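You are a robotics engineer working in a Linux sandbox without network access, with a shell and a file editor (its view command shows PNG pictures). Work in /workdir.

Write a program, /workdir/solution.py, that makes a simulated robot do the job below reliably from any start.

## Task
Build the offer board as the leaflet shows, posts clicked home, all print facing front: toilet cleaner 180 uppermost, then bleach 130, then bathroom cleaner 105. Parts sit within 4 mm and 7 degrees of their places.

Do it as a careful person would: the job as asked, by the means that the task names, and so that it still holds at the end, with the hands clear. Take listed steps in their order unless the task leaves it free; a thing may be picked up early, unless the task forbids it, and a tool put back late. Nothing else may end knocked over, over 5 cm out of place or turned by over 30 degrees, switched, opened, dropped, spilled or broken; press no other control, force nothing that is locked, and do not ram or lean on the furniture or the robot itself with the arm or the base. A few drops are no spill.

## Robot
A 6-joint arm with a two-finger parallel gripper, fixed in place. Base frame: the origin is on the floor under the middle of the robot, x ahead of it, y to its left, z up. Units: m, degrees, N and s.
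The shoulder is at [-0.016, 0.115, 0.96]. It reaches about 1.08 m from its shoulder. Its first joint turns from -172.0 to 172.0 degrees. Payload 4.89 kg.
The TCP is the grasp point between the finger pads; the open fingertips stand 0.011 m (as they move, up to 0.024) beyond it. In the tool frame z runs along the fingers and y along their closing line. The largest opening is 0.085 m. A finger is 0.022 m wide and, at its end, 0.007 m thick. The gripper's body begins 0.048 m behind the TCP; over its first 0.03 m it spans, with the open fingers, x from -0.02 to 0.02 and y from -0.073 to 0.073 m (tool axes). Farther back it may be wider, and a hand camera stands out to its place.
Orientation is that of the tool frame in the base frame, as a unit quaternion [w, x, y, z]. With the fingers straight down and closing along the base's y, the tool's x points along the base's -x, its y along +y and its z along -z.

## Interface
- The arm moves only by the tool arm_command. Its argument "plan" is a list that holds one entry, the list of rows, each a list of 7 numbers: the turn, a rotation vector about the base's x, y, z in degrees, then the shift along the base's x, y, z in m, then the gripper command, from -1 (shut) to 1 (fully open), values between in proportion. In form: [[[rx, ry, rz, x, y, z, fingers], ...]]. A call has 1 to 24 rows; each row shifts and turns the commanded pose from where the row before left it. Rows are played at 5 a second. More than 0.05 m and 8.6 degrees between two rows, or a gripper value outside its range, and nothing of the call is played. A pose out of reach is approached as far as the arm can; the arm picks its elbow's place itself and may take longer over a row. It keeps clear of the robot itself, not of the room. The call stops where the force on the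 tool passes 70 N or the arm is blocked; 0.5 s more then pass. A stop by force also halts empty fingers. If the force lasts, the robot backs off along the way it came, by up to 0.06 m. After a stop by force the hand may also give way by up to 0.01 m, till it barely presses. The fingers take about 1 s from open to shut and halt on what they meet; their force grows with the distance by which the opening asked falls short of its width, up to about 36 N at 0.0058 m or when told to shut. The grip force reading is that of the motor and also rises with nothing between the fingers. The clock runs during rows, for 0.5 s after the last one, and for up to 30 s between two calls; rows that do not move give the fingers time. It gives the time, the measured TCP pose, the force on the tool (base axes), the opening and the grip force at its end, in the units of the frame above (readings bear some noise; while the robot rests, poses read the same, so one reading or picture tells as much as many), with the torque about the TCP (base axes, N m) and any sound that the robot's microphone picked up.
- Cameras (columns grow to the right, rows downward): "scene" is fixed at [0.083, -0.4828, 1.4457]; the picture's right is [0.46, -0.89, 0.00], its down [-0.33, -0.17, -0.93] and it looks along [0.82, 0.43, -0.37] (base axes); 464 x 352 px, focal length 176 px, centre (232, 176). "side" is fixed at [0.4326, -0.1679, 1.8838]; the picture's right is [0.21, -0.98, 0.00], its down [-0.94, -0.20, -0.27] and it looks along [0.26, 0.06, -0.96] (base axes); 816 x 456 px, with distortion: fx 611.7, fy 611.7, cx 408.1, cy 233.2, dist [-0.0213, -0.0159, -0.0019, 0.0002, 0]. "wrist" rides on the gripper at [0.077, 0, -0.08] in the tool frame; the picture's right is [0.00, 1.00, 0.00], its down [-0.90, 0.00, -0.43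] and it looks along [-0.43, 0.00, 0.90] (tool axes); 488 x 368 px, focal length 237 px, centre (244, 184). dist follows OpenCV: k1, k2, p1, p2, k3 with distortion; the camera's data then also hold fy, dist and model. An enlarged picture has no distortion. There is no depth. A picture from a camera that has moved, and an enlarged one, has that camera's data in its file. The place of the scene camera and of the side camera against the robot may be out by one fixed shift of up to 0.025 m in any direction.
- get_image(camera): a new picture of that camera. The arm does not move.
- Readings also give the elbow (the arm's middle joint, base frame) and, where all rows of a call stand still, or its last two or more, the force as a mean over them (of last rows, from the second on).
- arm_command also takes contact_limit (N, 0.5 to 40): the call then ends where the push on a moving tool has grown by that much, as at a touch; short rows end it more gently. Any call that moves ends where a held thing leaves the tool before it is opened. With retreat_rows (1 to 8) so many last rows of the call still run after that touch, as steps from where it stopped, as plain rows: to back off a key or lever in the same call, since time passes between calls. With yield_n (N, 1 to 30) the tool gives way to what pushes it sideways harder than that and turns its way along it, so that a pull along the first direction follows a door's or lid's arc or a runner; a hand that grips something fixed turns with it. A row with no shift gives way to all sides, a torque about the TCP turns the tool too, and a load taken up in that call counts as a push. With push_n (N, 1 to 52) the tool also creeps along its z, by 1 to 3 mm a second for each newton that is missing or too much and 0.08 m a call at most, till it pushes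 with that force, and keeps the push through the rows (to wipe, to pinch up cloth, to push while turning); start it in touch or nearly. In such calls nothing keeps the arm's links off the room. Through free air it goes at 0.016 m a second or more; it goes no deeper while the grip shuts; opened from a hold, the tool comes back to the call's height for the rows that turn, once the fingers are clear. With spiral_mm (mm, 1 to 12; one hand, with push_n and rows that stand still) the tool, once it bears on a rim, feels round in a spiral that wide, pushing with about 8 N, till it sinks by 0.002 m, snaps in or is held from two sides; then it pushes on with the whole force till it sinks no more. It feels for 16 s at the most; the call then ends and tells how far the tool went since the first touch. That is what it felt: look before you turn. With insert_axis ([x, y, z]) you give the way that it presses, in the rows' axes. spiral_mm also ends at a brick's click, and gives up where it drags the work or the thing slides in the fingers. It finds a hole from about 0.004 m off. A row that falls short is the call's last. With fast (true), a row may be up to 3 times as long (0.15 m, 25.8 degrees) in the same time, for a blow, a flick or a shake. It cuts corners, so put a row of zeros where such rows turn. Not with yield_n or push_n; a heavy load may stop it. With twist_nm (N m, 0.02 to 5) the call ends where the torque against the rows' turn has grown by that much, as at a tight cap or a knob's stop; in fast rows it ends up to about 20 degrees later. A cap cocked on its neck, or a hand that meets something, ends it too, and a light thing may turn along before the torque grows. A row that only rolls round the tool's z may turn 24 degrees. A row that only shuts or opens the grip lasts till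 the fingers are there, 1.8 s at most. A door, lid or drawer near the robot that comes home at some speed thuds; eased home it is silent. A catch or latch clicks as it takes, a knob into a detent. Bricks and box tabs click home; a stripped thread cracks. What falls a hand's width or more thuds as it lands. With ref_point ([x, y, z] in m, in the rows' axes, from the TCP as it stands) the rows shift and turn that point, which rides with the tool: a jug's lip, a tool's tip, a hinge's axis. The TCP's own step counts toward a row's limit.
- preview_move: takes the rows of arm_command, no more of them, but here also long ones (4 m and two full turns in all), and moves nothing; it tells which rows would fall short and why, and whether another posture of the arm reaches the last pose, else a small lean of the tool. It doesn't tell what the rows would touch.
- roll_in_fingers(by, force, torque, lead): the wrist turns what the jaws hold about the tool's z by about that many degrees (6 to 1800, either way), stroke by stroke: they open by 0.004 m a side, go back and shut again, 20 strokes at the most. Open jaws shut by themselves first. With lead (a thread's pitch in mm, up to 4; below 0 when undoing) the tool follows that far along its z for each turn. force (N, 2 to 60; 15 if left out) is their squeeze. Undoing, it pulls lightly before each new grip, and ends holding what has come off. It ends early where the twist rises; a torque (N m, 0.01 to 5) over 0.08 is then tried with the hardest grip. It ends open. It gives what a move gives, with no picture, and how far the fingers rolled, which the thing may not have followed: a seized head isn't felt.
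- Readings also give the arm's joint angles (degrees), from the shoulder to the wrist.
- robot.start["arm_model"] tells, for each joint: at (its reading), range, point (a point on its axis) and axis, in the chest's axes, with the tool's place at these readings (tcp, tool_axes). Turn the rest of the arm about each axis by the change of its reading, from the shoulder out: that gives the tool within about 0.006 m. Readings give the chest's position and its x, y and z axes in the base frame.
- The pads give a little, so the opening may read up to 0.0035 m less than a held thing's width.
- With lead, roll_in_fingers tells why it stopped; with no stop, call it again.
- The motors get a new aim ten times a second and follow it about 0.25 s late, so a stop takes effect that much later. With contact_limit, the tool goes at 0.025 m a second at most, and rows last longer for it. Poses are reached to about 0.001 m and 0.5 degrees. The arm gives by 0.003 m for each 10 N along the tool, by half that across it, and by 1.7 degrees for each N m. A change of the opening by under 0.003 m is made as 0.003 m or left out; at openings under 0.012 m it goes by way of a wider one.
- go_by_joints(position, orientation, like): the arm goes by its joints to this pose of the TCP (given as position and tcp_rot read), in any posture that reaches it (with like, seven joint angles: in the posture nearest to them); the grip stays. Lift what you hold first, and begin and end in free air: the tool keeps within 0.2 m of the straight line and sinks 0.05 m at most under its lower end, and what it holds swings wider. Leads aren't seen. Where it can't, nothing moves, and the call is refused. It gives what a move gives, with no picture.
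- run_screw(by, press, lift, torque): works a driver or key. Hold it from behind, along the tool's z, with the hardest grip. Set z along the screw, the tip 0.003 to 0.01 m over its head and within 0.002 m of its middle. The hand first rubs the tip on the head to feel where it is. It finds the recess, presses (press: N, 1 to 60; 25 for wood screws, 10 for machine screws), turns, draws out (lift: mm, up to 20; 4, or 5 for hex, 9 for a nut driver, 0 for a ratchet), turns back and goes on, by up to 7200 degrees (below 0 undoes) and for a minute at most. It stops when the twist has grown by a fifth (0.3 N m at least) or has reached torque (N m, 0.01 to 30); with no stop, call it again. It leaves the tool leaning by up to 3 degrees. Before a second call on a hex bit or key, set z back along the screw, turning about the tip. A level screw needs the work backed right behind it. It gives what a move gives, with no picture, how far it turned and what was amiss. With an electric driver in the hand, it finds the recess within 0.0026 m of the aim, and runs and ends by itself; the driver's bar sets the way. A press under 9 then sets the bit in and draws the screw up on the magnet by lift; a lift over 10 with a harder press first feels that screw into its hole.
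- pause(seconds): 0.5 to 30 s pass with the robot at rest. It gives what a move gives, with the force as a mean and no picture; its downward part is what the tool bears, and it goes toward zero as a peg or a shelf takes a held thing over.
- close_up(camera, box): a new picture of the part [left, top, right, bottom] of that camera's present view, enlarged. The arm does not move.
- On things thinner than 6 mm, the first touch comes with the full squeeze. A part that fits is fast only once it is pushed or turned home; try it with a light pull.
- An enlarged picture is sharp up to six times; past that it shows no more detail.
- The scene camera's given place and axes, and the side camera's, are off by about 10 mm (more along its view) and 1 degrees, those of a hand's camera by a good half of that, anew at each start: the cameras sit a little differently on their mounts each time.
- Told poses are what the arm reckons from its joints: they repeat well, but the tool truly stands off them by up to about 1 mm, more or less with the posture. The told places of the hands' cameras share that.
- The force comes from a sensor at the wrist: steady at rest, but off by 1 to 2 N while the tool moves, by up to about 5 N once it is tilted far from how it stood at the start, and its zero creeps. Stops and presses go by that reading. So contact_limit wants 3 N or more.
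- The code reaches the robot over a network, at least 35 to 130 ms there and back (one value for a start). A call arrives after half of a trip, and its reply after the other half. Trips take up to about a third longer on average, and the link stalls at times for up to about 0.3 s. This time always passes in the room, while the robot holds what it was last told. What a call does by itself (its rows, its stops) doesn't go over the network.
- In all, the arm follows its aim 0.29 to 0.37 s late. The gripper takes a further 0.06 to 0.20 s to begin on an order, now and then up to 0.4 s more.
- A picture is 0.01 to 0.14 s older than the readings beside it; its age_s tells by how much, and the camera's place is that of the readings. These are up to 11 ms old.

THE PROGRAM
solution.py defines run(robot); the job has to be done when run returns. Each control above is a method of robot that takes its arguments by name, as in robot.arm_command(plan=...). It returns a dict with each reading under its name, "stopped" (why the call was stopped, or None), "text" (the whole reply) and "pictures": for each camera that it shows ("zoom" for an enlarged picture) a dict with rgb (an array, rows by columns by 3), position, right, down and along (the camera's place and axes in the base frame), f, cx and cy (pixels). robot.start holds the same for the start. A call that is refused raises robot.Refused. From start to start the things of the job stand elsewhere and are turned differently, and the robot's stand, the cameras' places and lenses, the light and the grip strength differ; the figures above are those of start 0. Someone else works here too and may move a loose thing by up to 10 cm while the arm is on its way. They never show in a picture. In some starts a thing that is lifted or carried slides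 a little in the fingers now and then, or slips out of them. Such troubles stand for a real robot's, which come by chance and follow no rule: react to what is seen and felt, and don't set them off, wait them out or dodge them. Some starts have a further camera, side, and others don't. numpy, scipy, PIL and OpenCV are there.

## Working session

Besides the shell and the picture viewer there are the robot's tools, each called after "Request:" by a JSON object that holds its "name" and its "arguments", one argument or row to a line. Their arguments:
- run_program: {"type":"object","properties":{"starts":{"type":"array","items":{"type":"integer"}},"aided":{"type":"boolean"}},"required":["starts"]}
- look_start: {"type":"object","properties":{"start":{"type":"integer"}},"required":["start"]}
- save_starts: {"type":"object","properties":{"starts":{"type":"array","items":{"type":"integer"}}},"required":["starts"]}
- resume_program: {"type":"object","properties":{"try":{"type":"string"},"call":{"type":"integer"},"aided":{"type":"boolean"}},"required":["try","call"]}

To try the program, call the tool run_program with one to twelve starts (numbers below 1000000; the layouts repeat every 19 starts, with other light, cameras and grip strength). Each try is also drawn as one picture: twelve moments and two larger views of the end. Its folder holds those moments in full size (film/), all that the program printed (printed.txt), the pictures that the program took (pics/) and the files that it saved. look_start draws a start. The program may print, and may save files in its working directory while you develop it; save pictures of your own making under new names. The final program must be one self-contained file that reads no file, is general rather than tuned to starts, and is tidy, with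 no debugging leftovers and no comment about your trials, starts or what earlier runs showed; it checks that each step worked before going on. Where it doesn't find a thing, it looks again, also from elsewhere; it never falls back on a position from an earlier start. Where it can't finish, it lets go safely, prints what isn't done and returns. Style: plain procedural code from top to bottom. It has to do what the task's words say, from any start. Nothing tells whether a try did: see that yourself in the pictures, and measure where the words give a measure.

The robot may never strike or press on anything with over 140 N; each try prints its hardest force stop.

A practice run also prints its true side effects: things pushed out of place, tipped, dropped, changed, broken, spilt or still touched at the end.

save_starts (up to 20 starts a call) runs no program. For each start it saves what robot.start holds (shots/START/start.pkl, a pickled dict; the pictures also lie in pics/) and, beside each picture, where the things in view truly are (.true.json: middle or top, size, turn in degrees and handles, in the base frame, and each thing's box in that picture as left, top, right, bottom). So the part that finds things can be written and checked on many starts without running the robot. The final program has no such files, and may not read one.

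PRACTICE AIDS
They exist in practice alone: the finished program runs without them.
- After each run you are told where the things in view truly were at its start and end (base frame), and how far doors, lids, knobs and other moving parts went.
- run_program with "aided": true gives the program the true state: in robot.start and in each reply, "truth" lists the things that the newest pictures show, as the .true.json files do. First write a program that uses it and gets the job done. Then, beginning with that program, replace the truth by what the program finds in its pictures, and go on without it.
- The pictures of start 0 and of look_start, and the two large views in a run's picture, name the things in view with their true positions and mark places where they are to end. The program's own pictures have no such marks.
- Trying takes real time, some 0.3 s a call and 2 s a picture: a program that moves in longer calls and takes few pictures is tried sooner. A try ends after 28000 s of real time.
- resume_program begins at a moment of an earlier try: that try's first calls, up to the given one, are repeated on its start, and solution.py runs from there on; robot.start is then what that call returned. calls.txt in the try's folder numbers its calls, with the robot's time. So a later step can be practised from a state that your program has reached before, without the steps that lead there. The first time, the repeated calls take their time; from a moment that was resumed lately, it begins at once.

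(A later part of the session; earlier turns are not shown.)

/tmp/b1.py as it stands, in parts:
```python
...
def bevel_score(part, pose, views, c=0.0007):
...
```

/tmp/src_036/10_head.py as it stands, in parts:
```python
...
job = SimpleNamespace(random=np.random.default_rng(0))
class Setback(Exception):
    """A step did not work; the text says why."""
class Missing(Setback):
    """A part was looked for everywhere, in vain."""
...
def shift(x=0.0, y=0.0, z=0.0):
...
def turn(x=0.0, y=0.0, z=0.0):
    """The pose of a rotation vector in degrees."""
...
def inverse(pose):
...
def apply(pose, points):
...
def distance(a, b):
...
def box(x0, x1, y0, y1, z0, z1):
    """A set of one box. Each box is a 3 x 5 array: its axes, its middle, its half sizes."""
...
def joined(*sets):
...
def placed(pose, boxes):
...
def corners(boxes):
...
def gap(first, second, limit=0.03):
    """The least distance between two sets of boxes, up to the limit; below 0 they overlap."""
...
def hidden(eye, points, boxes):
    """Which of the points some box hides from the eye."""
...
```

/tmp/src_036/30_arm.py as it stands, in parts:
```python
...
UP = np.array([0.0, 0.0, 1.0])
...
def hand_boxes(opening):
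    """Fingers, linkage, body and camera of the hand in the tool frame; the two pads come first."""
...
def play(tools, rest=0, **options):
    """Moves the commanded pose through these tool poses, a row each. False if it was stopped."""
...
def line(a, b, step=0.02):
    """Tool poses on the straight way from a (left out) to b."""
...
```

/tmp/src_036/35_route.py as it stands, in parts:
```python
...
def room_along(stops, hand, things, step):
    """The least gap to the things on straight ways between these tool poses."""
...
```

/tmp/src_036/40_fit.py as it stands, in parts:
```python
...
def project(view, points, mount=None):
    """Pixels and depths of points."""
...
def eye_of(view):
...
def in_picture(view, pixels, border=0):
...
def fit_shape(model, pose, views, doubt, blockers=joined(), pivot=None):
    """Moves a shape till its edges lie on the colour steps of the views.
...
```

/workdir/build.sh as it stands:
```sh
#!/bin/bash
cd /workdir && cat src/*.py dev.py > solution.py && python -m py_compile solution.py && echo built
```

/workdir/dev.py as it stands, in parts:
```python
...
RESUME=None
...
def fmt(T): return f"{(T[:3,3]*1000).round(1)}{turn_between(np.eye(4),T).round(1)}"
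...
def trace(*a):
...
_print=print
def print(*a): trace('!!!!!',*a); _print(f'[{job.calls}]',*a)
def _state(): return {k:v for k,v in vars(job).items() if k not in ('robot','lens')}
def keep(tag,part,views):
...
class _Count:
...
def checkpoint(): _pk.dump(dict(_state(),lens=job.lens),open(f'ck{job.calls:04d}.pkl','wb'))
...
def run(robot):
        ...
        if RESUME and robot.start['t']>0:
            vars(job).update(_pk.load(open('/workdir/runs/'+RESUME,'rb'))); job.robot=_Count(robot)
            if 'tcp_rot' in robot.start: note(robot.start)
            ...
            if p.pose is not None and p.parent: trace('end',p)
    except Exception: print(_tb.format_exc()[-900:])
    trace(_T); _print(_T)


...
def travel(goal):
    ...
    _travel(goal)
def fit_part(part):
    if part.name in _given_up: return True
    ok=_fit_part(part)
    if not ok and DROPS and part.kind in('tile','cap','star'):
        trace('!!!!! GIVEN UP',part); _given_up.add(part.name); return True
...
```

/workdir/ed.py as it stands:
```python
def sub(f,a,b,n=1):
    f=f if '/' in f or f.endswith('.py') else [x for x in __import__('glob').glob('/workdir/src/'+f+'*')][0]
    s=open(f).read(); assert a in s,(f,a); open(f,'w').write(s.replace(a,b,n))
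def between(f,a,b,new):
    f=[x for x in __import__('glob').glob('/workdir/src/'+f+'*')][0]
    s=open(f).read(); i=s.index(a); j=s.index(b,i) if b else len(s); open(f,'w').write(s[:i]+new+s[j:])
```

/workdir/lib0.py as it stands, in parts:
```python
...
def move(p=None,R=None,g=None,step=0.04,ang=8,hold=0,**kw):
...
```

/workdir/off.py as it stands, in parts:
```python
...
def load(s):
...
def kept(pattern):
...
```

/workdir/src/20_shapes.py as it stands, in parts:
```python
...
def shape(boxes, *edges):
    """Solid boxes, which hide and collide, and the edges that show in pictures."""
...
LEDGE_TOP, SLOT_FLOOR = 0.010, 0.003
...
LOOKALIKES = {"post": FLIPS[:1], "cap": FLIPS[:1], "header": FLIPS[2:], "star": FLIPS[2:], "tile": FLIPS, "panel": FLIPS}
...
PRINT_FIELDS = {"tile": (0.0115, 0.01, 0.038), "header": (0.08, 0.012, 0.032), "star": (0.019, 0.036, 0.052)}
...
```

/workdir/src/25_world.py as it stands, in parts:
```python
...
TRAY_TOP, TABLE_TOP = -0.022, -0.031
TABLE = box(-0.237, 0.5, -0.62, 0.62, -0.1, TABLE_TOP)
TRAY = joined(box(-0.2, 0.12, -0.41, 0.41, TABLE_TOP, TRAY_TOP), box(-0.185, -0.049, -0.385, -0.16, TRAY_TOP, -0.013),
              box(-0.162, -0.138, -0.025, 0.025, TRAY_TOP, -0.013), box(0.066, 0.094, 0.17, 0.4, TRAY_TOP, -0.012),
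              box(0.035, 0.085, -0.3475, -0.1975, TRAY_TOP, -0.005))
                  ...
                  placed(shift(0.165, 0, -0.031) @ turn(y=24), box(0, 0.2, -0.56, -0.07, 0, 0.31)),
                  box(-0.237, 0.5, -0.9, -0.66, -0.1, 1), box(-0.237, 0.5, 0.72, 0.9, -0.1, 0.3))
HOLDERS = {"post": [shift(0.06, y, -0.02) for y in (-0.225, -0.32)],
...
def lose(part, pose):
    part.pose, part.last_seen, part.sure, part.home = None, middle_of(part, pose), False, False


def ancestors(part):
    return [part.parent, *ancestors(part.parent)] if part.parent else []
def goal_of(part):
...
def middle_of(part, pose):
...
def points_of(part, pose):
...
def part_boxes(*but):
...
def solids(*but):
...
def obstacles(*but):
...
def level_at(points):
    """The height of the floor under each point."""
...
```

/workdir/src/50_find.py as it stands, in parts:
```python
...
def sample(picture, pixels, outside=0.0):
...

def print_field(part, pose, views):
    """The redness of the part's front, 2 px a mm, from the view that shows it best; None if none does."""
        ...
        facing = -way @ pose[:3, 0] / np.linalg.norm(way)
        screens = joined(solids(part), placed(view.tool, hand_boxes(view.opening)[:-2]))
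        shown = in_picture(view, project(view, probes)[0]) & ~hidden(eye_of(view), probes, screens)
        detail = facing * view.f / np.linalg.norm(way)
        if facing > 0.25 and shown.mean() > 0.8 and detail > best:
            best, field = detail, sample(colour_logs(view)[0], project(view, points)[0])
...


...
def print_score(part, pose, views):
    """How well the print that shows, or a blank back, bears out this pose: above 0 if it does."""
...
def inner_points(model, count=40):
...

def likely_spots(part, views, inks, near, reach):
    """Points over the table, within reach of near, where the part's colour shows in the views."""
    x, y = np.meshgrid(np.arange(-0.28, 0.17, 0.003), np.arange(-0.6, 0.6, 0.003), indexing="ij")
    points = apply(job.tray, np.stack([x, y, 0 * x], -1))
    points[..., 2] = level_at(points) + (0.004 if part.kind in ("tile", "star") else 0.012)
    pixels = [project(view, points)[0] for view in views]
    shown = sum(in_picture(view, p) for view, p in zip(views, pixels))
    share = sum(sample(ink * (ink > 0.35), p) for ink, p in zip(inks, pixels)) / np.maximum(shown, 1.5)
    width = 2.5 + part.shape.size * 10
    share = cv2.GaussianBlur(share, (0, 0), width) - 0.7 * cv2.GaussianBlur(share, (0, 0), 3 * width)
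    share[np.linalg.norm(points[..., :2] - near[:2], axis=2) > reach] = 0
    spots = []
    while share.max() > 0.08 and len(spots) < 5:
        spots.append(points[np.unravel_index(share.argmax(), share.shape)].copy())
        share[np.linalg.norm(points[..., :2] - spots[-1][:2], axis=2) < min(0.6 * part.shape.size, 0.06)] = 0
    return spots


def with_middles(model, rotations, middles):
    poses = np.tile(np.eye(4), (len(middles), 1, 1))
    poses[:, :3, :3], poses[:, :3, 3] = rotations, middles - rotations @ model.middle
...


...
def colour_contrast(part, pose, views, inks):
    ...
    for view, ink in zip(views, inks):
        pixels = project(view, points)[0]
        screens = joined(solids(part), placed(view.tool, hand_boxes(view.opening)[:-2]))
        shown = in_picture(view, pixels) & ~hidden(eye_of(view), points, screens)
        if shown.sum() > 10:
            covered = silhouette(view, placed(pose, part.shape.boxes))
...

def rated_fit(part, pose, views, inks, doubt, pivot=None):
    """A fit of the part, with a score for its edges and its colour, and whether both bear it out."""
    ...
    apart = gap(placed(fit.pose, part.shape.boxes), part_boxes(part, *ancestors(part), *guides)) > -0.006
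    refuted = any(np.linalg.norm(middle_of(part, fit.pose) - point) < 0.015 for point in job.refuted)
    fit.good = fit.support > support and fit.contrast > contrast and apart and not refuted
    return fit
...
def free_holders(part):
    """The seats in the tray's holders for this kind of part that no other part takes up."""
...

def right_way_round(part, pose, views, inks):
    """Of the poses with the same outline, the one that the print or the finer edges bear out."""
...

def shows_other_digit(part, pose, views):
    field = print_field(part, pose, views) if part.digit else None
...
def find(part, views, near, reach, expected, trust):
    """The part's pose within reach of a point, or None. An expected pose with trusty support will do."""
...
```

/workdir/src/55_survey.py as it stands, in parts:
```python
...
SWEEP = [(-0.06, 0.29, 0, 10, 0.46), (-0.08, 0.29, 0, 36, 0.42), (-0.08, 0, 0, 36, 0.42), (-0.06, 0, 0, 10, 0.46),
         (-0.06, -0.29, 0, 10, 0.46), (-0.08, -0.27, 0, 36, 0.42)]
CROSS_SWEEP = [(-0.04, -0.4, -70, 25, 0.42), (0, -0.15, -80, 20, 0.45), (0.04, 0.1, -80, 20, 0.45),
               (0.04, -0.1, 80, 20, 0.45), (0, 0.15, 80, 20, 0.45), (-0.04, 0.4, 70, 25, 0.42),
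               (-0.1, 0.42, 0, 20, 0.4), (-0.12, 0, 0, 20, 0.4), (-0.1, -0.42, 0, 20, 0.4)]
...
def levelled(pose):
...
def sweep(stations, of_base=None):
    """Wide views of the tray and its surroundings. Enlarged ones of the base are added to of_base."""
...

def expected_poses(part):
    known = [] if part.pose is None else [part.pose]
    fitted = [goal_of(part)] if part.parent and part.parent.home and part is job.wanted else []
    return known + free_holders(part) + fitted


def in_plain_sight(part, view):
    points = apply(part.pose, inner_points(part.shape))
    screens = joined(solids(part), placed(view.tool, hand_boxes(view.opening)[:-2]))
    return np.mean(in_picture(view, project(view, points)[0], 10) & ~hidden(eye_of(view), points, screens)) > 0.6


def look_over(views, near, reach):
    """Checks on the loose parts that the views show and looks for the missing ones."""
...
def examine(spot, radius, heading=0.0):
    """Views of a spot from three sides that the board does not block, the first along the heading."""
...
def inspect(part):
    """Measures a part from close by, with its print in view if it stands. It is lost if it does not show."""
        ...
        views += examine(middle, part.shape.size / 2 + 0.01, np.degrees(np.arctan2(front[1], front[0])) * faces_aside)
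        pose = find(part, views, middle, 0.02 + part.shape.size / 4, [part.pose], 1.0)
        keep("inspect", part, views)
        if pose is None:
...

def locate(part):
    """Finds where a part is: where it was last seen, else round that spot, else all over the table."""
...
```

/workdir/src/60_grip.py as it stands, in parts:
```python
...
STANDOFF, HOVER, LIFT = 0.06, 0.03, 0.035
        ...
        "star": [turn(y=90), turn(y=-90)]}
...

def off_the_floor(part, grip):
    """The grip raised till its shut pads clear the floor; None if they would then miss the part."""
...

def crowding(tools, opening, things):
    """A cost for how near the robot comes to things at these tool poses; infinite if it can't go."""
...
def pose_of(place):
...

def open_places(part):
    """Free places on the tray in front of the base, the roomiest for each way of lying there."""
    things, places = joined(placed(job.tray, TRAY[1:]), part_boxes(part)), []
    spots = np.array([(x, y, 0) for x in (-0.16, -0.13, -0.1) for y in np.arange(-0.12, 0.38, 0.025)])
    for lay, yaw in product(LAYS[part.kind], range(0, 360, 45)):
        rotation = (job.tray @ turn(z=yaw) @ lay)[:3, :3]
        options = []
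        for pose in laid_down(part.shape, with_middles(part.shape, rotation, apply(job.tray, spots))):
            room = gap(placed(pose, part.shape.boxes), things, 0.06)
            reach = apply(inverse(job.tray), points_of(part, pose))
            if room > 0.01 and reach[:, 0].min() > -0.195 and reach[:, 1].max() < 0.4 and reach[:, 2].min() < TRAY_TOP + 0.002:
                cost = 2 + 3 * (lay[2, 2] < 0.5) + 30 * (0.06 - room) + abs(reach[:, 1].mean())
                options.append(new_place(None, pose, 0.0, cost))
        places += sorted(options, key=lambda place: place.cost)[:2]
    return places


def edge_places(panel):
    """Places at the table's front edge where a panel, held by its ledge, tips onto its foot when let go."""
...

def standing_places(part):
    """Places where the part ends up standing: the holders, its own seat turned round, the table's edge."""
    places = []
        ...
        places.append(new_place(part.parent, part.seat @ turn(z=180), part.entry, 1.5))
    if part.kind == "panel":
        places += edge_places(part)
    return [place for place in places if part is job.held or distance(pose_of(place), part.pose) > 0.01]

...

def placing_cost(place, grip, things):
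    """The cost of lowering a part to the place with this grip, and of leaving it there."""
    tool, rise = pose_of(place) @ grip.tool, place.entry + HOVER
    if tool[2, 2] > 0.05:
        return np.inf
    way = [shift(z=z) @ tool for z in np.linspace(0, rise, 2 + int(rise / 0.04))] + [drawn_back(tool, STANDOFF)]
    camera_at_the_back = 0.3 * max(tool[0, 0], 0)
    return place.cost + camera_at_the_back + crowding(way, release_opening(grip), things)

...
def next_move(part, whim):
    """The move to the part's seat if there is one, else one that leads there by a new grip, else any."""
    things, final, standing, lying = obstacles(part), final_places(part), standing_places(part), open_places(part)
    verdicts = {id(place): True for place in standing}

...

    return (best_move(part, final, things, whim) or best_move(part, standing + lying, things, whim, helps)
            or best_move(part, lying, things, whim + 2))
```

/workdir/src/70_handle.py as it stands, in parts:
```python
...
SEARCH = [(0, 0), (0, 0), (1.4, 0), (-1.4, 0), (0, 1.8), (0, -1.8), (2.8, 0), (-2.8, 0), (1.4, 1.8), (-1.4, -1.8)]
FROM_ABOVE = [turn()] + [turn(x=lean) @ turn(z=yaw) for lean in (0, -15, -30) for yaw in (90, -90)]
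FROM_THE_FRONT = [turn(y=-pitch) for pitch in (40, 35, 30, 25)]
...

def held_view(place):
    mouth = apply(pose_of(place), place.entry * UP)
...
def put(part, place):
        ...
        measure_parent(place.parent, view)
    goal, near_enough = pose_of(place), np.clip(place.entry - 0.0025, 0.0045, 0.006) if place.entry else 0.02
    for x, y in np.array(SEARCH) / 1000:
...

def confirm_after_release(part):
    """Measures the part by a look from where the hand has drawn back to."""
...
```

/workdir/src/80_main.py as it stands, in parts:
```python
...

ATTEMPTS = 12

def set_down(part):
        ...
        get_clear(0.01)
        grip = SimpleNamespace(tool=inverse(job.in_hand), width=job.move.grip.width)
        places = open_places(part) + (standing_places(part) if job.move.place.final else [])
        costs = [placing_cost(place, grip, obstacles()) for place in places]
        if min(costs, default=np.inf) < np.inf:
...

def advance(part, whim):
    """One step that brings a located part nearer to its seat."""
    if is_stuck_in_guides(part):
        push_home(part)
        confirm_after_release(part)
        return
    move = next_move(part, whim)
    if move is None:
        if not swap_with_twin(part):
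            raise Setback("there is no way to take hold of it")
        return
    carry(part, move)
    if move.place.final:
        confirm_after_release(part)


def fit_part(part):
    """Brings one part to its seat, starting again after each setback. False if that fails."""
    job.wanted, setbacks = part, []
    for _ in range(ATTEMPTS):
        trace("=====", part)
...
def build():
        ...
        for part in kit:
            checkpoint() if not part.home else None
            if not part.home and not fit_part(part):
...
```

```bash
cd /workdir && rm -rf /tmp/src_037 && cp -r src /tmp/src_037 && cat > /tmp/e1.py <<'E'
exec(open('ed.py').read())
# wall, leaflet
sub('25','TABLE = box(-0.237, 0.5, -0.62, 0.62,','TABLE = box(-0.237, 0.5, -0.6, 0.62,')
sub('25','box(-0.237, 0.5, -0.9, -0.66, -0.1, 1), box(-0.237, 0.5, 0.72, 0.9, -0.1, 0.3))',
 'box(-0.9, 0.5, -0.9, -0.595, -0.1, 1), box(-0.237, 0.5, 0.72, 0.9, -0.1, 0.3))\n# Where a post may stand while it is not known where it is.\nPOST_ROOM = box(-0.02, 0.09, -0.35, 0.14, 0, 0.215)')
sub('25','''    part.pose, part.last_seen, part.sure, part.home = None, middle_of(part, pose), False, False
''','''    part.pose, part.last_seen, part.sure, part.home = None, middle_of(part, pose), False, False
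    if part.kind == "post":
        job.unexplored = joined(job.unexplored, POST_ROOM)
''')
# spots
between('50','def likely_spots','def with_middles','''def likely_spots(part, views, inks, near, reach):
    """Points over the table, within reach of near, where the part's colour shows in the views."""
    x, y = np.meshgrid(np.arange(-0.28, 0.17, 0.003), np.arange(-0.6, 0.6, 0.003), indexing="ij")
    floor = apply(job.tray, np.stack([x, y, 0 * x], -1))
    floor[..., 2] = level_at(floor)
    shares, width = [], 2.5 + part.shape.size * 10
    for height in (0.004 if part.kind in ("tile", "star") else 0.012, part.shape.middle[2]):
        pixels = [project(view, floor + height * UP)[0] for view in views]
        shown = sum(in_picture(view, p) for view, p in zip(views, pixels))
        share = sum(sample(ink * (ink > 0.35), p) for ink, p in zip(inks, pixels)) / np.maximum(shown, 1.5)
        shares.append(cv2.GaussianBlur(share, (0, 0), width) - 0.7 * cv2.GaussianBlur(share, (0, 0), 3 * width))
    share, spots = np.maximum(*shares), []
    share[(np.linalg.norm(floor[..., :2] - near[:2], axis=2) > reach) | on_leaflet(part, floor)] = 0
    while share.max() > 0.08 and len(spots) < 5:
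        spots.append(floor[np.unravel_index(share.argmax(), share.shape)] + 0.01 * UP)
        share[np.linalg.norm(floor[..., :2] - spots[-1][:2], axis=2) < min(0.6 * part.shape.size, 0.06)] = 0
    return spots


''')
sub('50','def likely_spots','''def on_leaflet(part, points):
    """Where the paper of the leaflet could pass for a white part."""
    x, y, _ = np.moveaxis(apply(inverse(job.tray), points), -1, 0)
    return (x > 0.125) & (y < 0) & (part.colour == "white")


def likely_spots''')
sub('50','''    refuted = any(np.linalg.norm(middle_of(part, fit.pose) - point) < 0.015 for point in job.refuted)
''','''    middle = middle_of(part, fit.pose)
    refuted = on_leaflet(part, middle) or any(np.linalg.norm(middle - point) < 0.015 for point in job.refuted)
''')
# bevel
between('50','def right_way_round','def shows_other_digit','''def bevel_score(tile, pose, views):
    """Above 0 if the bevelled corners of a tile show at the foot of this pose, below 0 if at its top."""
    score = 0.0
    for view in views:
        fitted = fit_shape(tile.shape, pose, [view], (0.4, 0.4, 0.2, 0.3, 0.3, 0.5), solids(tile)).pose
        face = 0.002 * np.sign(apply(inverse(fitted), eye_of(view))[0])
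        for side, (end, inward) in product((1, -1), ((0.0, 1), (0.04, -1))):
            points = apply(fitted, [(face, side * (0.013 - cut), end + inward * cut) for cut in (0.00045, 0.00105)])
            if in_sight(tile, view, points).all():
                outer, inner = np.transpose([sample(layer, project(view, points)[0]) for layer in cv2.split(view.image)])
                score += inward * np.linalg.norm(outer - inner)
    return score


def right_way_round(part, pose, views, inks):
    """Of the poses with the same outline, the one that the print or the finer edges bear out."""
    centre = shift(*part.shape.boxes[0, :, 3])
    flips = [centre @ flip @ inverse(centre) for flip in LOOKALIKES[part.kind]]
    poses = [pose] + [pose @ flip for flip in flips]
    if part.kind in PRINT_FIELDS:
        pose = max(poses, key=lambda pose: print_score(part, pose, views))
        upside_down = part.digit and print_field(part, pose, views) is None and bevel_score(part, pose, views) < 0
        return pose @ flips[0] if upside_down else pose
    fits = [rated_fit(part, pose, views, inks, (1, 1, 1, 1, 1, 1)) for pose in poses]
    return max(fits, key=lambda fit: fit.score * (1 + 0.1 * fit.pose[2, 2])).pose


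''')
sub('50','def print_field(','''def in_sight(part, view, points, border=0):
    """Which points of a part are in the picture, with no other thing and no finger before them."""
    screens = joined(solids(part), placed(view.tool, hand_boxes(view.opening)[:-2]))
    return in_picture(view, project(view, points)[0], border) & ~hidden(eye_of(view), points, screens)


def print_field(''')
sub('50','''        screens = joined(solids(part), placed(view.tool, hand_boxes(view.opening)[:-2]))
        shown = in_picture(view, project(view, probes)[0]) & ~hidden(eye_of(view), probes, screens)
        detail = facing * view.f / np.linalg.norm(way)
        if facing > 0.25 and shown.mean() > 0.8 and detail > best:''','''        detail = facing * view.f / np.linalg.norm(way)
        if facing > 0.25 and detail > best and in_sight(part, view, probes).mean() > 0.8:''')
sub('50','''        pixels = project(view, points)[0]
        screens = joined(solids(part), placed(view.tool, hand_boxes(view.opening)[:-2]))
        shown = in_picture(view, pixels) & ~hidden(eye_of(view), points, screens)
''','''        pixels, shown = project(view, points)[0], in_sight(part, view, points)
''')
between('55','def expected_poses','def look_over','''def expected_poses(part):
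    """Where the part was, the holders that may have it, and its seat if it has been brought there."""
    poses = ([] if part.pose is None else [part.pose]) + free_holders(part)
    if part is job.wanted:
        poses += [goal_of(part) @ turn(y=lean) for lean in ((0, -7, 6) if part.kind in ("tile", "star") else (0,))]
    return poses


def in_plain_sight(part, view):
    return in_sight(part, view, apply(part.pose, inner_points(part.shape)), 10).mean() > 0.6


''')
sub('55','''        pose = find(part, views, middle, 0.02 + part.shape.size / 4, [part.pose], 1.0)
''','''        expected = [pose for pose in expected_poses(part) if distance(pose, part.pose) < 0.015]
        pose = find(part, views, middle, 0.02 + part.shape.size / 4, expected, 1.0)
''')
between('55','def locate(part)',None,'''def search(part, views, near, reach):
    """Looks for a part in the views, and checks from close by what may be it."""
    keep("search", part, views)
    look_over(views, near, reach)
    for _ in range(3):
        if part.pose is not None and not part.sure:
            inspect(part)
            if not part.sure:
                job.refuted.append(part.last_seen)
                part.pose = find(part, views, near, reach, [], 1.0)


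def locate(part):
    """Finds a part: where it was last seen, in its seat, round that spot, else all over the table."""
    job.refuted = []
    if part.pose is not None:
        inspect(part)
    if not part.sure and part.last_seen is not None:
        x, y, _ = apply(inverse(job.tray), part.last_seen)
        if part is job.wanted and np.linalg.norm((part.last_seen - goal_of(part)[:3, 3])[:2]) < 0.05:
            part.pose = goal_of(part)
            inspect(part)
        if not part.sure:
            over_the_base = abs(x) < 0.09 and abs(y) < 0.15
            near = apply(job.tray, (-0.09 if over_the_base else x, y, TRAY_TOP + 0.01))
            search(part, examine(near, 0.17), near, 0.2)
    for stations in (SWEEP, CROSS_SWEEP):
        if not part.sure:
            search(part, sweep(stations), job.tray[:3, 3], 1.0)
    job.refuted = []
    if not part.sure:
        raise Missing("it is nowhere to be seen")
    if all(other.pose is not None for other in job.parts if other.kind == "post"):
        job.unexplored = joined()


''')
# lays and places
between('60','LAYS = ','@cache','''LAYS = {"post": [turn(y=90), turn(x=90)], "panel": [turn(), turn(y=90)], "header": [turn(y=83), turn(y=-83)],
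        "tile": [turn(y=90), turn(y=-90), turn(x=90), turn(x=-90)],
        "cap": [turn(), turn(y=90), turn(x=90), turn(x=180)], "star": [turn(y=90), turn(y=-90)]}


''')
between('60','def off_the_floor','def crowding','''def floor_rise(tool, opening):
    """How far a tool pose has to rise for the pads to clear the floor."""
    pads = corners(placed(tool, hand_boxes(opening)[:2]))
    return max((level_at(pads) + 0.0006 - pads[..., 2]).max(), 0)


def off_the_floor(part, grip):
    """The grip raised till its shut pads clear the floor; None if they would then miss the part."""
    tool, point = part.pose @ grip.tool, apply(part.pose, grip.point)
    rise = floor_rise(tool, grip.width)
    lowest = corners(placed(tool, hand_boxes(grip.width)[:2]))[..., 2].min(1)
    if rise > 0 and lowest.max() + rise > point[2] - 0.0008:
        return None
    overhang = np.linalg.norm((middle_of(part, part.pose) - point)[:2])
    return SimpleNamespace(tool=inverse(part.pose) @ shift(z=rise) @ tool, width=grip.width,
                           cost=grip.cost + 50 * rise + 10 * overhang)


''')
between('60','def open_places','def standing_places','''def open_places(part):
    """Free places on the tray, if possible in front of the base: the best for each way of lying there."""
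    things, places = placed(inverse(job.tray), joined(placed(job.tray, TRAY[1:]), part_boxes(part))), []
    spots = np.array([(x, y, 0) for x in (-0.16, -0.13, -0.1, -0.08, 0.08) for y in np.arange(-0.12, 0.38, 0.025)])
    for lay, yaw in product(LAYS[part.kind], range(0, 360, 45)):
        options = []
        for spot, pose in zip(spots, with_middles(part.shape, (turn(z=yaw) @ lay)[:3, :3], spots)):
            points = points_of(part, pose)
            pose[2, 3] += TRAY_TOP - points[:, 2].min()
            if -0.195 < points[:, 0].min() and points[:, 0].max() < 0.13 and points[:, 1].max() < 0.4:
                room = gap(placed(pose, part.shape.boxes), things, 0.06)
                cost = 2 + 3 * (lay[2, 2] < 0.5) + 30 * (0.06 - room) + abs(spot[1]) + 4 * (spot[0] > 0)
                options += [new_place(None, job.tray @ pose, 0.0, cost)] * (room > 0.008)
        places += sorted(options, key=lambda place: place.cost)[:2]
    return places


''')
sub('60','''    """Places where the part ends up standing: the holders, its own seat turned round, the table's edge."""''','''    """Places where the part ends up standing: the holders, and its own seat turned round."""''')
sub('60','''    if part.kind == "panel":
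        places += edge_places(part)
''','')
sub('60','''def placing_cost(place, grip, things):
    """The cost of lowering a part to the place with this grip, and of leaving it there."""
    tool, rise = pose_of(place) @ grip.tool, place.entry + HOVER
    if tool[2, 2] > 0.05:
        return np.inf
''','''def fall_at(place, grip):
    """How far a part has to fall when it is let go on the floor, because the pads stand out under it."""
    return 0.0 if place.parent else floor_rise(pose_of(place) @ grip.tool, release_opening(grip))


def placing_cost(place, grip, things):
    """The cost of lowering a part to the place with this grip, and of leaving it there."""
    tool, rise = pose_of(place) @ grip.tool, place.entry + HOVER
    fall = fall_at(place, grip) if tool[2, 2] < 0.05 else np.inf
    if fall > 0.01:
        return np.inf
    tool = shift(z=fall) @ tool
''')
sub('60','return place.cost + camera_at_the_back + crowding','return place.cost + 200 * fall + camera_at_the_back + crowding')
sub('60','''"""The move to the part's seat if there is one, else one that leads there by a new grip, else any."""
    things, final, standing, lying = obstacles(part), final_places(part), standing_places(part), open_places(part)
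''','''"""The move to the part's seat if there is one, else one that leads there by a new grip, else None."""
    things, final, standing = obstacles(part), final_places(part), standing_places(part)
''')
sub('60','''    return (best_move(part, final, things, whim) or best_move(part, standing + lying, things, whim, helps)
            or best_move(part, lying, things, whim + 2))
''','''    return best_move(part, final, things, whim) or best_move(part, standing + open_places(part), things, whim, helps)
''')
sub('70','''    goal, near_enough = pose_of(place), np.clip''','''    goal = shift(z=fall_at(place, grip_in_hand())) @ pose_of(place)
    near_enough = np.clip''')
sub('70','def held_view(','''def grip_in_hand():
    return SimpleNamespace(tool=inverse(job.in_hand), width=job.move.grip.width)


def held_view(''')
sub('80','''        grip = SimpleNamespace(tool=inverse(job.in_hand), width=job.move.grip.width)
''','')
sub('80','placing_cost(place, grip, obstacles())','placing_cost(place, grip_in_hand(), obstacles())')
sub('70','def confirm_after_release','''def best_drag(part, points, ways):
    """The tool pose on one of the points and the way that drags the part to the most room; None if none is free."""
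    things, hand, best = obstacles(part), hand_boxes(0), (0.0, None)
    walls = things[corners(things)[..., 2].max(1) > points_of(part, part.pose)[:, 2].min() + 0.003]
    for point, way in product(points, ways):
        tool = touching(point, -UP, FROM_ABOVE + FROM_THE_FRONT[1::2] + [turn(y=20)])
        stops = [shift(z=HOVER) @ tool, tool, shift(*way) @ tool]
        rooms = [gap(placed(shift(*share * way) @ part.pose, part.shape.boxes), walls, 0.05) for share in (0, 0.5, 1)]
        x = [apply(inverse(job.tray), middle_of(part, part.pose) + share * way)[0] for share in (0, 1)]
        free = room_along(stops, hand, things, 0.01)
        if free > 0.002 and x[1] > min(x[0], -0.205) and min(rooms[1:]) > min(rooms[0], 0.002):
            merit = 1 + rooms[2] + min(free, 0.01) + 0.005 * job.random.random()
            best = max(best, (merit, (tool, way)), key=lambda option: option[0])
    return best[1]


def rolling_drag(part):
    """The drag that rolls a fallen panel onto its foot, by the upper corner of that foot; else None."""
    toward_foot = -part.pose[:3, 2] * (1, 1, 0)
    if part.kind != "panel" or np.linalg.norm(toward_foot) < 0.5:
        return None
    x, z = max((-0.028, LEDGE_TOP), (0.002, 0.0), key=lambda corner: part.pose[2, ::2] @ corner)
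    points = apply(part.pose, [(x, y, z) for y in (0, 0.02, -0.02)])
    return best_drag(part, points, [DRAG * toward_foot / np.linalg.norm(toward_foot)])


def freeing_drag(part):
    """A drag by the top of a part that takes it out of a spot where it can't be gripped."""
    points = points_of(part, part.pose)
    top = points[points[:, 2] > points[:, 2].max() - 0.003]
    spots = [top.mean(0), *(0.3 * top.mean(0) + 0.7 * top[:4])]
    return best_drag(part, spots, [apply(turn(z=yaw), DRAG * X) for yaw in range(0, 360, 30)])


def drag(part, tool, way):
    """Presses the shut fingers lightly on a loose part and draws them along the way."""
    job.asked_opening = 0.0
    trace("drag", part, inverse(job.tray) @ tool, way * 1000)
    travel(shift(z=HOVER) @ tool)
    play(line(job.aim, shift(z=-0.004) @ tool, 0.003), contact_limit=3)
    trace("touched", (job.tool - tool)[:3, 3] * 1000, job.force)
    play(line(job.aim, shift(*way) @ job.aim, 0.001), push_n=4, insert_axis=(-UP).tolist())
    trace("dragged", (job.tool - tool)[:3, 3] * 1000, job.force)
    job.aim, part.pose, part.sure = job.tool, shift(*way / 2) @ part.pose, False
    play(line(job.aim, shift(z=STANDOFF) @ job.aim, 0.01), rest=1)


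def confirm_after_release''')
sub('70','FROM_ABOVE =','DRAG = 0.04\nFROM_ABOVE =')
between('80','def advance(','def fit_part','''def advance(part, whim):
    """One step that brings a located part nearer to its seat."""
    if is_stuck_in_guides(part):
        push_home(part)
        confirm_after_release(part)
    elif move := next_move(part, whim):
        carry(part, move)
        if move.place.final:
            confirm_after_release(part)
    elif stroke := rolling_drag(part):
        drag(part, *stroke)
    elif move := best_move(part, open_places(part), obstacles(part), whim + 2):
        carry(part, move)
    elif stroke := freeing_drag(part):
        drag(part, *stroke)
    elif not swap_with_twin(part):
        raise Setback("there is no way to take hold of it")


''')
sub('80','ATTEMPTS = 12','ATTEMPTS = 20')
sub('dev.py',"vars(job).update(_pk.load(open('/workdir/runs/'+RESUME,'rb'))); job.robot=_Count(robot)",
"""import glob as _g
            f=RESUME if isinstance(RESUME,str) else [x for x in RESUME if abs(_pk.load(open('/workdir/runs/'+x,'rb'))['job']['tool'][:3,3]-(robot.start['position'] if 'position' in robot.start else robot.get_image(camera='wrist').get('position',0))).max()<1e-3][0]
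            d=_pk.load(open('/workdir/runs/'+f,'rb'))
            if 'job' in d: d=dict(d['job'],lens=_pk.load(open(sorted(_g.glob('/workdir/runs/'+f.split('/')[0]+'/ck*'))[0],'rb'))['lens'])
            vars(job).update(d); job.robot=_Count(robot)
            if job.wanted: job.wanted.sure=False""")
sub('dev.py',"def print(*a): trace('!!!!!',*a); _print(f'[{job.calls}]',*a)","""_said=set()
def print(*a):
    trace('!!!!!',*a)
    if a not in _said and 'forced' not in a[0]: _print(f'[{job.calls}]',*[x[:200] if 'Not done' in x else x for x in a])
    _said.add(a)""")
sub('dev.py',"""            checkpoint() if""","",0) if False else None
sub('dev.py',"""def fit_part(part):
    if part.name in _given_up: return True
    ok=_fit_part(part)
""","""ONLY=None
class _Done(BaseException): pass
def fit_part(part):
    if part.name in _given_up: return True
    ok=_fit_part(part)
    if ONLY:
        trace('!!!!! RESULT',ok,part); _print('RESULT',ok); raise _Done()
""")
sub('dev.py',"    except Exception: print(_tb","    except _Done: job.robot.get_image(camera='wrist')\n    except Exception: print(_tb")
E
python /tmp/e1.py && ./build.sh && cat > /tmp/p1.py <<'E'
exec(open('/workdir/off.py').read())
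for k in sys.argv[1:]:
    part,views,tr=kept(k+'*.pkl'); t=time.time()
    pose=find(part,views,middle_of(part,part.pose),0.02+part.shape.size/4,[part.pose],1.0)
    if pose is None: print(k,'not found'); continue
    part.pose=pose
    print(k,part.name,fmt(inverse(job.tray)@pose))
    for step in range(4):
        m=next_move(part,0); how='move'
        if not m:
            s=rolling_drag(part)
            if s: print('   roll',fmt(inverse(job.tray)@s[0]),s[1]); break
            m=best_move(part,open_places(part),obstacles(part),2); how='any'
        if not m:
            s=freeing_drag(part); print('   free',s and (fmt(inverse(job.tray)@s[0]),s[1])); 
            if not s: break
            part.pose=shift(*s[1])@part.pose; continue
        print('  ',how,round(m.cost,1),fmt(m.grip.tool),'->','final' if m.place.final else fmt(inverse(job.tray)@pose_of(m.place)),round(fall_at(m.place,m.grip)*1000,1),f'{time.time()-t:.1f}s')
        if m.place.final: break
        part.pose=pose_of(m.place)
E
python /tmp/p1.py 037_start100/k0147 037_start100/k1187 037_start102/k0135 037_start103/k0566 037_start103/k0698 037_start103/k1245 037_start104/k0113 037_start105/k0171 037_start106/k0383 037_start106/k0605 037_start106/k0928 037_start107/k0642 037_start109/k0171
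```

```text
built
037_start100/k0147 bathroom cleaner panel [-103.8  286.3  -20. ][-0.1 90.   0.1]
   roll [-93.8 266.4  31.7][  0.1 180.   -0. ] [-0.04   -0.0001  0.    ]
037_start100/k1187 figure 8 for the toilet cleaner [-66.2 -86.4 -20. ][-67.9  70.1  67.9]
   free ('[-78.8 -52.2   7.7][ -0. 145.   0.]', array([0.  , 0.04, 0.  ]))
   move 9.9 [-23.2   5.2  20. ][77.6 54.3 54.3] -> [-144.1  165.9  -20. ][-35.2  84.9  35.2] 0 7.6s
   move 3.7 [-23.    0.   41.7][  0. 135.   0.] -> [-165. -185.  -20.][0. 0. 0.] 0.0 9.2s
   move 0.5 [ 0.   0.  46.9][ 127.3 -127.3    0. ] -> final 0.0 9.4s
037_start102/k0135 bathroom cleaner panel [-91.  261.3 -20. ][ 0.1 90.  -0.1]
   roll [-81.  261.2  31.7][ -0. 180.   0.] [-0.04    0.0002  0.    ]
037_start103/k0566 figure 1 for the toilet cleaner [-172.7 -234.8    0.7][ 88.4  15.3 -20.2]
   move 8.5 [ 0.  16.9 34. ][ 69.3  69.3 -69.3] -> [-144.1  140.9   -9. ][ 41.8 100.8 100.8] 0 11.8s
   move 1.4 [ 0.  12.3 41.9][100.8 100.8 -41.8] -> [-117. -185.  -20.][0. 0. 0.] 0.0 13.1s
   move 0.4 [-0.   0.  46.9][127.3 127.3   0. ] -> final 0.0 13.2s
037_start103/k0698 figure 8 for the toilet cleaner [-116.   168.5  -20. ][ 35. -85.  35.]
   move 4.7 [24.5  0.  38.3][155.9   0.  -90. ] -> [-117. -359.  -20.][  0.   0. 180.] 0.0 3.4s
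   move 0.4 [ 0.   0.  46.9][127.3 127.3   0. ] -> final 0.0 3.5s
037_start103/k1245 figure 0 for the toilet cleaner [ -65.9 -243.4   23.1][178.9  -0.3  -6.5]
   move 9.4 [-0.  11.9  3.1][ 35.2  35.2 -84.9] -> [-160.  200.   -9.][90. -0.  0.] 0.4 8.4s
   move 2.1 [-0.  12.3 41.9][100.8 100.8 -41.8] -> [-117. -185.  -20.][0. 0. 0.] 0.0 9.8s
   move 0.5 [-0.   1.5 46.8][ 124.7 -124.7    5.4] -> final 0.0 9.9s
037_start104/k0113 left post [ -0.3 110.9 -15.7][-0.   0.4  0. ]
   move 0.0 [  0.    0.  206.7][  0. 180.   0.] -> final 0.0 0.4s
037_start105/k0171 bathroom cleaner panel [-72.4  16.6  11.2][   0.1 -129.4   -0.1]
   free ('[-73.7  16.6  36.4][  0.1 180.   -0. ]', array([-0.02  , -0.0346,  0.    ]))
   free ('[-93.6 -93.3  36.3][  0.1 180.   -0. ]', array([0.  , 0.04, 0.  ]))
   free ('[-93.7  97.2  36.5][  0.1 180.   -0. ]', array([-0.  , -0.04,  0.  ]))
   free ('[-93.6 -18.   36.4][  0.1 180.   -0. ]', array([0.  , 0.04, 0.  ]))
037_start106/k0383 figure 3 for the bleach [-125.9  133.1   -9. ][90.  -2.6 -2.6]
   move 6.5 [ 0.  16.3 34.4][ 80.2  80.2 -61.5] -> [-144.1  115.9   -9. ][ 41.8 100.8 100.8] 0 9.5s
   move 2.0 [-0.  14.6 42.4][ 90.7 -90.7  52.4] -> [-117. -185.  -20.][ 0.  0. -0.] 0.0 11.8s
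   move 0.9 [-0.   2.9 46.6][122.  122.  -10.7] -> final 0.0 12.0s
037_start106/k0605 figure 8 for the toilet cleaner [-135.6 -105.8   -9. ][-90.   -2.2   2.2]
   move 6.6 [  0.  -16.3  34.4][-80.2  80.2  61.5] -> [-174.1  190.9   -9. ][-84.9  35.2 -35.2] 0 8.9s
   move 1.5 [ -0.  -12.3  41.9][-100.8  100.8   41.8] -> [-165. -185.  -20.][ 0.  0. -0.] 0.0 10.0s
   move 0.5 [ 0.   0.  46.9][ 127.3 -127.3   -0. ] -> final 0.0 10.1s
037_start106/k0928 figure 0 for the toilet cleaner [-167.9 -301.9   22.9][ -0.5 175.7   0. ]
   move 9.7 [ 0.  11.9  3.1][ 35.2  35.2 -84.9] -> [-94.1 190.9  -9. ][ 41.8 100.8 100.8] 0.4 7.9s
   move 2.7 [ 0.   9.1 48.6][110.4 110.4 -29.6] -> final 0.0 8.3s
037_start107/k0642 figure 1 for the toilet cleaner [-161.1 -357.5   27. ][   0.7 -180.     0. ]
   move 9.5 [ 0.  11.9  3.1][ 35.2  35.2 -84.9] -> [-145.9  119.1   -9. ][ 84.9 -35.2 -35.2] 0.4 16.0s
   move 2.5 [ 0.   9.1 48.6][110.4 110.4 -29.6] -> [-165. -359.  -20.][ 0.  0. -0.] 0.0 17.4s
   move 0.4 [ 0.   0.  46.9][127.3 127.3   0. ] -> final 0.0 17.5s
037_start109/k0171 bathroom cleaner panel [-77.6 191.3 -21. ][ 3.9 56.  -7.2]
   free ('[-86.6 127.5  31.6][ -0.1 180.    0. ]', array([-0.02  , -0.0346,  0.    ]))
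   free ('[-106.6   92.9   31.6][ -0.1 180.    0. ]', array([-0.  , -0.04,  0.  ]))
   any 10.1 [-43.2  -3.    5. ][64.3 76.6 76.6] -> [-105.  280.  -20.][-0. 90. -0.] 0 21.5s
   roll [-95.  280.   31.7][ -0.1 180.    0. ] [-0.04 -0.   -0.  ]
```

```bash
cd /workdir && cat > /tmp/e2.py <<'E'
exec(open('ed.py').read())
between('70','def best_drag(','def drag(part','''def room_on_floor(part, pose):
    """The gap between a loose part at this pose and what stands beside it; -1 too near the table's edge."""
    things, points = obstacles(part), points_of(part, part.pose)
    walls = things[corners(things)[..., 2].max(1) > points[:, 2].min() + 0.003]
    now, then = (apply(inverse(job.tray), middle_of(part, one))[0] for one in (part.pose, pose))
    return gap(placed(pose, part.shape.boxes), walls, 0.05) if then > min(now - 0.001, -0.205) else -1.0


def first_free_drag(part, points, ways):
    """The first of the ways along which the shut fingers can drag one of the points, with their pose; else None."""
    tools = [touching(point, -UP, FROM_ABOVE + FROM_THE_FRONT[1::2] + [turn(y=20)]) for point in points]
    for way, tool in product(ways, tools):
        if room_along([shift(z=HOVER) @ tool, tool, shift(*way) @ tool], hand_boxes(0), obstacles(part), 0.01) > 0.002:
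            return tool, way
    return None


def rolling_drag(part):
    """The drag that rolls a fallen panel onto its foot, by the upper corner of that foot; else None."""
    toward_foot = -part.pose[:3, 2] * (1, 1, 0)
    if part.kind != "panel" or np.linalg.norm(toward_foot) < 0.5:
        return None
    lower, upper = sorted(((-0.028, 0, LEDGE_TOP), (0.002, 0, 0)), key=lambda corner: apply(part.pose, corner)[2])
    upright = levelled(part.pose @ shift(*lower)) @ shift(x=-lower[0] + lower[2])
    if room_on_floor(part, upright) < 0.002:
        return None
    points = [apply(part.pose, upper + y * Y) for y in (0, 0.02, -0.02)]
    return first_free_drag(part, points, [0.04 * toward_foot / np.linalg.norm(toward_foot)])


def freeing_drag(part):
    """A drag by the top of a part that takes it to more room, out of a spot where it can't be gripped."""
    least, options = min(room_on_floor(part, part.pose), 0.003) - 0.001, []
    for yaw in range(0, 360, 30):
        for length in np.arange(0.015, 0.11, 0.015):
            way = apply(turn(z=yaw), length * X)
            room = room_on_floor(part, shift(*way) @ part.pose)
            if room < least:
                break
            options.append((room - 0.05 * abs(length - 0.04) + 0.005 * job.random.random(), way))
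    points = points_of(part, part.pose)
    top = points[points[:, 2] > points[:, 2].max() - 0.003]
    ways = [way for _, way in sorted(options, key=lambda option: -option[0])]
    return first_free_drag(part, [top.mean(0), *(0.3 * top.mean(0) + 0.7 * top[:4])], ways)


''')
sub('70','DRAG = 0.04\n','')
E
python /tmp/e2.py && ./build.sh && ls runs/037_start104/k* | tail -4 && python /tmp/p1.py 037_start100/k0147 037_start100/k1187 037_start104/k0121 037_start104/k0085 037_start105/k0171 037_start109/k0171
```

```text
built
runs/037_start104/k0177_inspect.pkl
runs/037_start104/k0185_inspect.pkl
runs/037_start104/k0193_inspect.pkl
runs/037_start104/k0201_inspect.pkl
037_start100/k0147 bathroom cleaner panel [-103.8  286.3  -20. ][-0.1 90.   0.1]
   roll [-93.8 286.4  31.7][  0.1 180.   -0. ] [-0.04   -0.0001  0.    ]
037_start100/k1187 figure 8 for the toilet cleaner [-66.2 -86.4 -20. ][-67.9  70.1  67.9]
   free ('[-78.8 -52.2   7.7][ -0. 145.   0.]', array([-0.0075,  0.013 ,  0.    ]))
   free ('[-82.6 -67.2   8.1][ -0. 155.   0.]', array([-0.0225,  0.039 ,  0.    ]))
   move 8.8 [-21.7   1.3  20. ][71.6 65.6 65.6] -> [-144.1  165.9  -20. ][-35.2  84.9  35.2] 0 9.4s
   move 3.7 [-23.    0.   41.7][  0. 135.   0.] -> [-165. -185.  -20.][0. 0. 0.] 0.0 10.9s
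037_start104/k0121 right post [  44.5 -144.7  -13.2][-10.9  84.4  10.7]
   move 10.4 [-16.7   0.   70. ][-0. 90. -0.] -> [-80.  -27.8 -14. ][-69.3  69.3  69.3] 0 5.3s
   move 2.8 [-16.7   0.  190. ][ 0. 90.  0.] -> final 0.0 5.6s
037_start104/k0085 left post [  44.4 -144.5  -13.1][-11.   84.3  10.4]
   move 9.8 [-16.7   0.   70. ][ 0. 90.  0.] -> [-80.  162.7 -14. ][ 69.3  69.3 -69.3] 0 5.2s
   move 4.4 [-18.6   0.   78.3][  0. 120.   0.] -> final 0.0 5.5s
037_start105/k0171 bathroom cleaner panel [-72.4  16.6  11.2][   0.1 -129.4   -0.1]
   free ('[-73.7  16.6  36.4][  0.1 180.   -0. ]', array([-0.0075, -0.013 ,  0.    ]))
   free ('[-81.1   3.6  36.4][  0.1 180.   -0. ]', array([0.   , 0.015, 0.   ]))
   free ('[-81.2  18.6  36.4][  0.1 180.   -0. ]', array([-0.  , -0.03,  0.  ]))
   free ('[-81.1 -11.4  36.4][  0.1 180.   -0. ]', array([0.  , 0.03, 0.  ]))
037_start109/k0171 bathroom cleaner panel [-77.6 191.3 -21. ][ 3.9 56.  -7.2]
   roll [-84.9 192.3  31.5][ -0.1 180.    0. ] [-0.0396  0.0055 -0.    ]
```

```bash
cd /workdir && cat > /tmp/e3.py <<'E'
exec(open('ed.py').read())
sub('70','room_on_floor(part, upright) < 0.002','room_on_floor(part, upright) < -0.005')
s=open('dev.py').read(); i=s.index("            f=RESUME if isinstance"); j=s.index("            d=_pk.load")
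s=s[:i]+"""            def _when(x):
                n=int(''.join(c for c in x.split('/')[1] if c.isdigit()))
                return [float(l.split()[1]) for l in open('/workdir/runs/'+x.split('/')[0]+'/calls.txt') if l.split()[0]==str(n)][0]
            f=RESUME if isinstance(RESUME,str) else min(RESUME,key=lambda x:abs(_when(x)-robot.start['t'])); _print(f)
"""+s[j:]
open('dev.py','w').write(s)
E
python /tmp/e3.py && ./build.sh && echo "RESUME=['037_start102/k0135_inspect.pkl','037_start105/k0171_inspect.pkl','037_start109/k0171_inspect.pkl','037_start104/k0121_inspect.pkl']; ONLY=True" >> solution.py; head -3 runs/037_start102/calls.txt; for s in 102:135 105:171 109:171; do sed -n "${s#*:}p" runs/037_start${s%:*}/calls.txt; done
```

```text
built
1 3.9 s arm_command
2 4.0 s close_up
3 11.4 s arm_command
135 325.5 s close_up
171 418.0 s close_up
171 410.6 s close_up
```

Request:
{"name": "resume_program", "arguments": {
  "try": "037_start102",
  "call": 135,
  "aided": true
}}

```text
start 102: the program ran to its end; ended at 446 s after 39 calls; force stops 0; side effects: none; picture: runs/038_start102/film.png
truly, at the start (base frame, m): orange offer panel middle [0.522, 0.333, 0.774], turned -90.0 degrees; figure one tile middle [0.495, -0.195, 0.771], turned -90.0 degrees; figure zero tile middle [0.543, -0.253, 0.771], turned -90.0 degrees; figure five tile middle [0.447, -0.311, 0.771], turned -90.0 degrees; blue offer panel middle [0.625, 0.35, 0.774], turned -108.0 degrees; figure one tile middle [0.447, -0.137, 0.771], turned -90.0 degrees; figure three tile middle [0.495, -0.311, 0.771], turned -90.0 degrees; figure zero tile middle [0.543, -0.195, 0.771], turned -90.0 degrees; teal offer panel middle [0.434, 0.368, 0.774], turned 81.0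 degrees; figure one tile middle [0.543, -0.311, 0.771], turned -90.0 degrees; figure eight tile middle [0.447, -0.253, 0.771], turned -90.0 degrees; figure zero tile middle [0.495, -0.137, 0.771], turned -90.0 degrees; yellow header panel middle [0.692, 0.333, 0.777], turned -90.0 degrees; post cap middle [0.423, 0.208, 0.757], turned 117.0 degrees; post cap middle [0.392, -0.075, 0.752], turned -87.0 degrees; red star middle [0.462, 0.048, 0.788], turned -90.0 degrees
truly, at the end (base frame, m): orange offer panel middle [0.599, 0.047, 0.796], turned -90.0 degrees; figure one tile middle [0.495, -0.195, 0.771], turned -90.0 degrees; figure zero tile middle [0.543, -0.253, 0.771], turned -90.0 degrees; figure five tile middle [0.447, -0.311, 0.771], turned -90.0 degrees; blue offer panel middle [0.625, 0.35, 0.774], turned -108.0 degrees; figure one tile middle [0.447, -0.137, 0.771], turned -90.0 degrees; figure three tile middle [0.495, -0.311, 0.771], turned -90.0 degrees; figure zero tile middle [0.543, -0.195, 0.771], turned -90.0 degrees; teal offer panel middle [0.434, 0.368, 0.774], turned 81.0 degrees; figure one tile middle [0.543, -0.311, 0.771], turned -90.0 degrees; figure eight tile middle [0.447, -0.253, 0.771], turned -90.0 degrees; figure zero tile middle [0.495, -0.137, 0.771], turned -90.0 degrees; yellow header panel middle [0.692, 0.333, 0.777], turned -90.0 degrees; post cap middle [0.423, 0.208, 0.757], turned 117.0 degrees; post cap middle [0.392, -0.075, 0.752], turned -87.0 degrees; red star middle [0.462, 0.048, 0.788], turned -90.0 degrees
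037_start102/k0135_inspect.pkl
RESULT True
{'arm_command': 106.7, 'all': 403, 'close_up': 3.9, 'get_image': 0.5}
```

```bash
cd /workdir && grep -E "drag|touched|inspected|move|!!!" runs/038_start102/log.txt | cut -c1-200
```

```text
[142] inspected bathroom cleaner panel [-90.9 261.2 -20. ][ 0.1 90.  -0.1] sure err[ 1. -1. -0.] tilt 90/90
[142] drag bathroom cleaner panel [-90.9 261.2 -20. ][ 0.1 90.  -0.1] sure err[ 1. -1. -0.] tilt 90/90 [-80.9 261.2  31.7][ -0. 180.   0.] [-40.    0.1   0. ]
[144] touched [ 2.  -0.9  0.7] [0.2 0.4 1.1]
[146] dragged [-37.5  -0.7 -18.2] [ 1.5 -1.4  5.4]
[155] inspected bathroom cleaner panel [-94.1 260.9 -22. ][ 0.  -0.  -0.2] sure err[ 0. -1. -0.] tilt 0/0
[155] move bathroom cleaner panel [-94.1 260.9 -22. ][ 0.  -0.  -0.2] sure err[ 0. -1. -0.] tilt 0/0 0.222 [-0.  18.  48.9][ 127.3 -127.3   -0. ] to final
[173] !!!!! RESULT True bathroom cleaner panel [-0.3 -1.   0.4][0.  0.  0.1] sure err[ 0. -0.  0.] tilt 0/0
```

Request:
{"name": "resume_program", "arguments": {
  "try": "037_start105",
  "call": 171,
  "aided": true
}}

```text
start 105: the program ran to its end; ended at 1260 s after 246 calls; force stops 0; side effects: none; picture: runs/039_start105/film.png
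truly, at the start (base frame, m): orange offer panel middle [0.582, 0.35, 0.774], turned -73.0 degrees; figure one tile middle [0.545, -0.195, 0.771], turned -90.0 degrees; figure zero tile middle [0.593, -0.253, 0.771], turned -90.0 degrees; figure five tile middle [0.497, -0.311, 0.771], turned -90.0 degrees; blue offer panel middle [0.657, 0.36, 0.774], turned 91.0 degrees; figure one tile middle [0.497, -0.137, 0.771], turned -90.0 degrees; figure three tile middle [0.545, -0.311, 0.771], turned -90.0 degrees; figure zero tile middle [0.593, -0.195, 0.771], turned -90.0 degrees; teal offer panel middle [0.494, 0.333, 0.774], turned -90.0 degrees; figure one tile middle [0.593, -0.311, 0.771], turned -90.0 degrees; figure eight tile middle [0.497, -0.253, 0.771], turned -90.0 degrees; figure zero tile middle [0.545, -0.137, 0.771], turned -90.0 degrees; yellow header panel middle [0.742, 0.333, 0.777], turned -90.0 degrees; post cap middle [0.496, 0.179, 0.757], turned -77.0 degrees; post cap middle [0.496, -0.08, 0.757], turned 88.0 degrees; red star middle [0.512, 0.048, 0.788], turned -90.0 degrees
truly, at the end (base frame, m): orange offer panel middle [0.596, 0.492, 0.752], turned -89.0 degrees; figure one tile middle [0.545, -0.194, 0.771], turned -90.0 degrees; figure zero tile middle [0.593, -0.252, 0.771], turned -90.0 degrees; figure five tile middle [0.497, -0.31, 0.771], turned -90.0 degrees; blue offer panel middle [0.657, 0.361, 0.774], turned 91.0 degrees; figure one tile middle [0.497, -0.137, 0.771], turned -90.0 degrees; figure three tile middle [0.545, -0.31, 0.771], turned -90.0 degrees; figure zero tile middle [0.593, -0.192, 0.774], turned -90.0 degrees; teal offer panel middle [0.494, 0.333, 0.774], turned -90.0 degrees; figure one tile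 middle [0.593, -0.31, 0.771], turned -90.0 degrees; figure eight tile middle [0.497, -0.253, 0.771], turned -90.0 degrees; figure zero tile middle [0.545, -0.136, 0.771], turned -90.0 degrees; yellow header panel middle [0.742, 0.334, 0.777], turned -90.0 degrees; post cap middle [0.496, 0.18, 0.757], turned -77.0 degrees; post cap middle [0.496, -0.079, 0.757], turned 88.0 degrees; red star middle [0.514, 0.048, 0.788], turned -90.0 degrees
037_start105/k0171_inspect.pkl
RESULT False
{'arm_command': 947.7, 'all': 1429, 'close_up': 27.2, 'get_image': 0.6}
```

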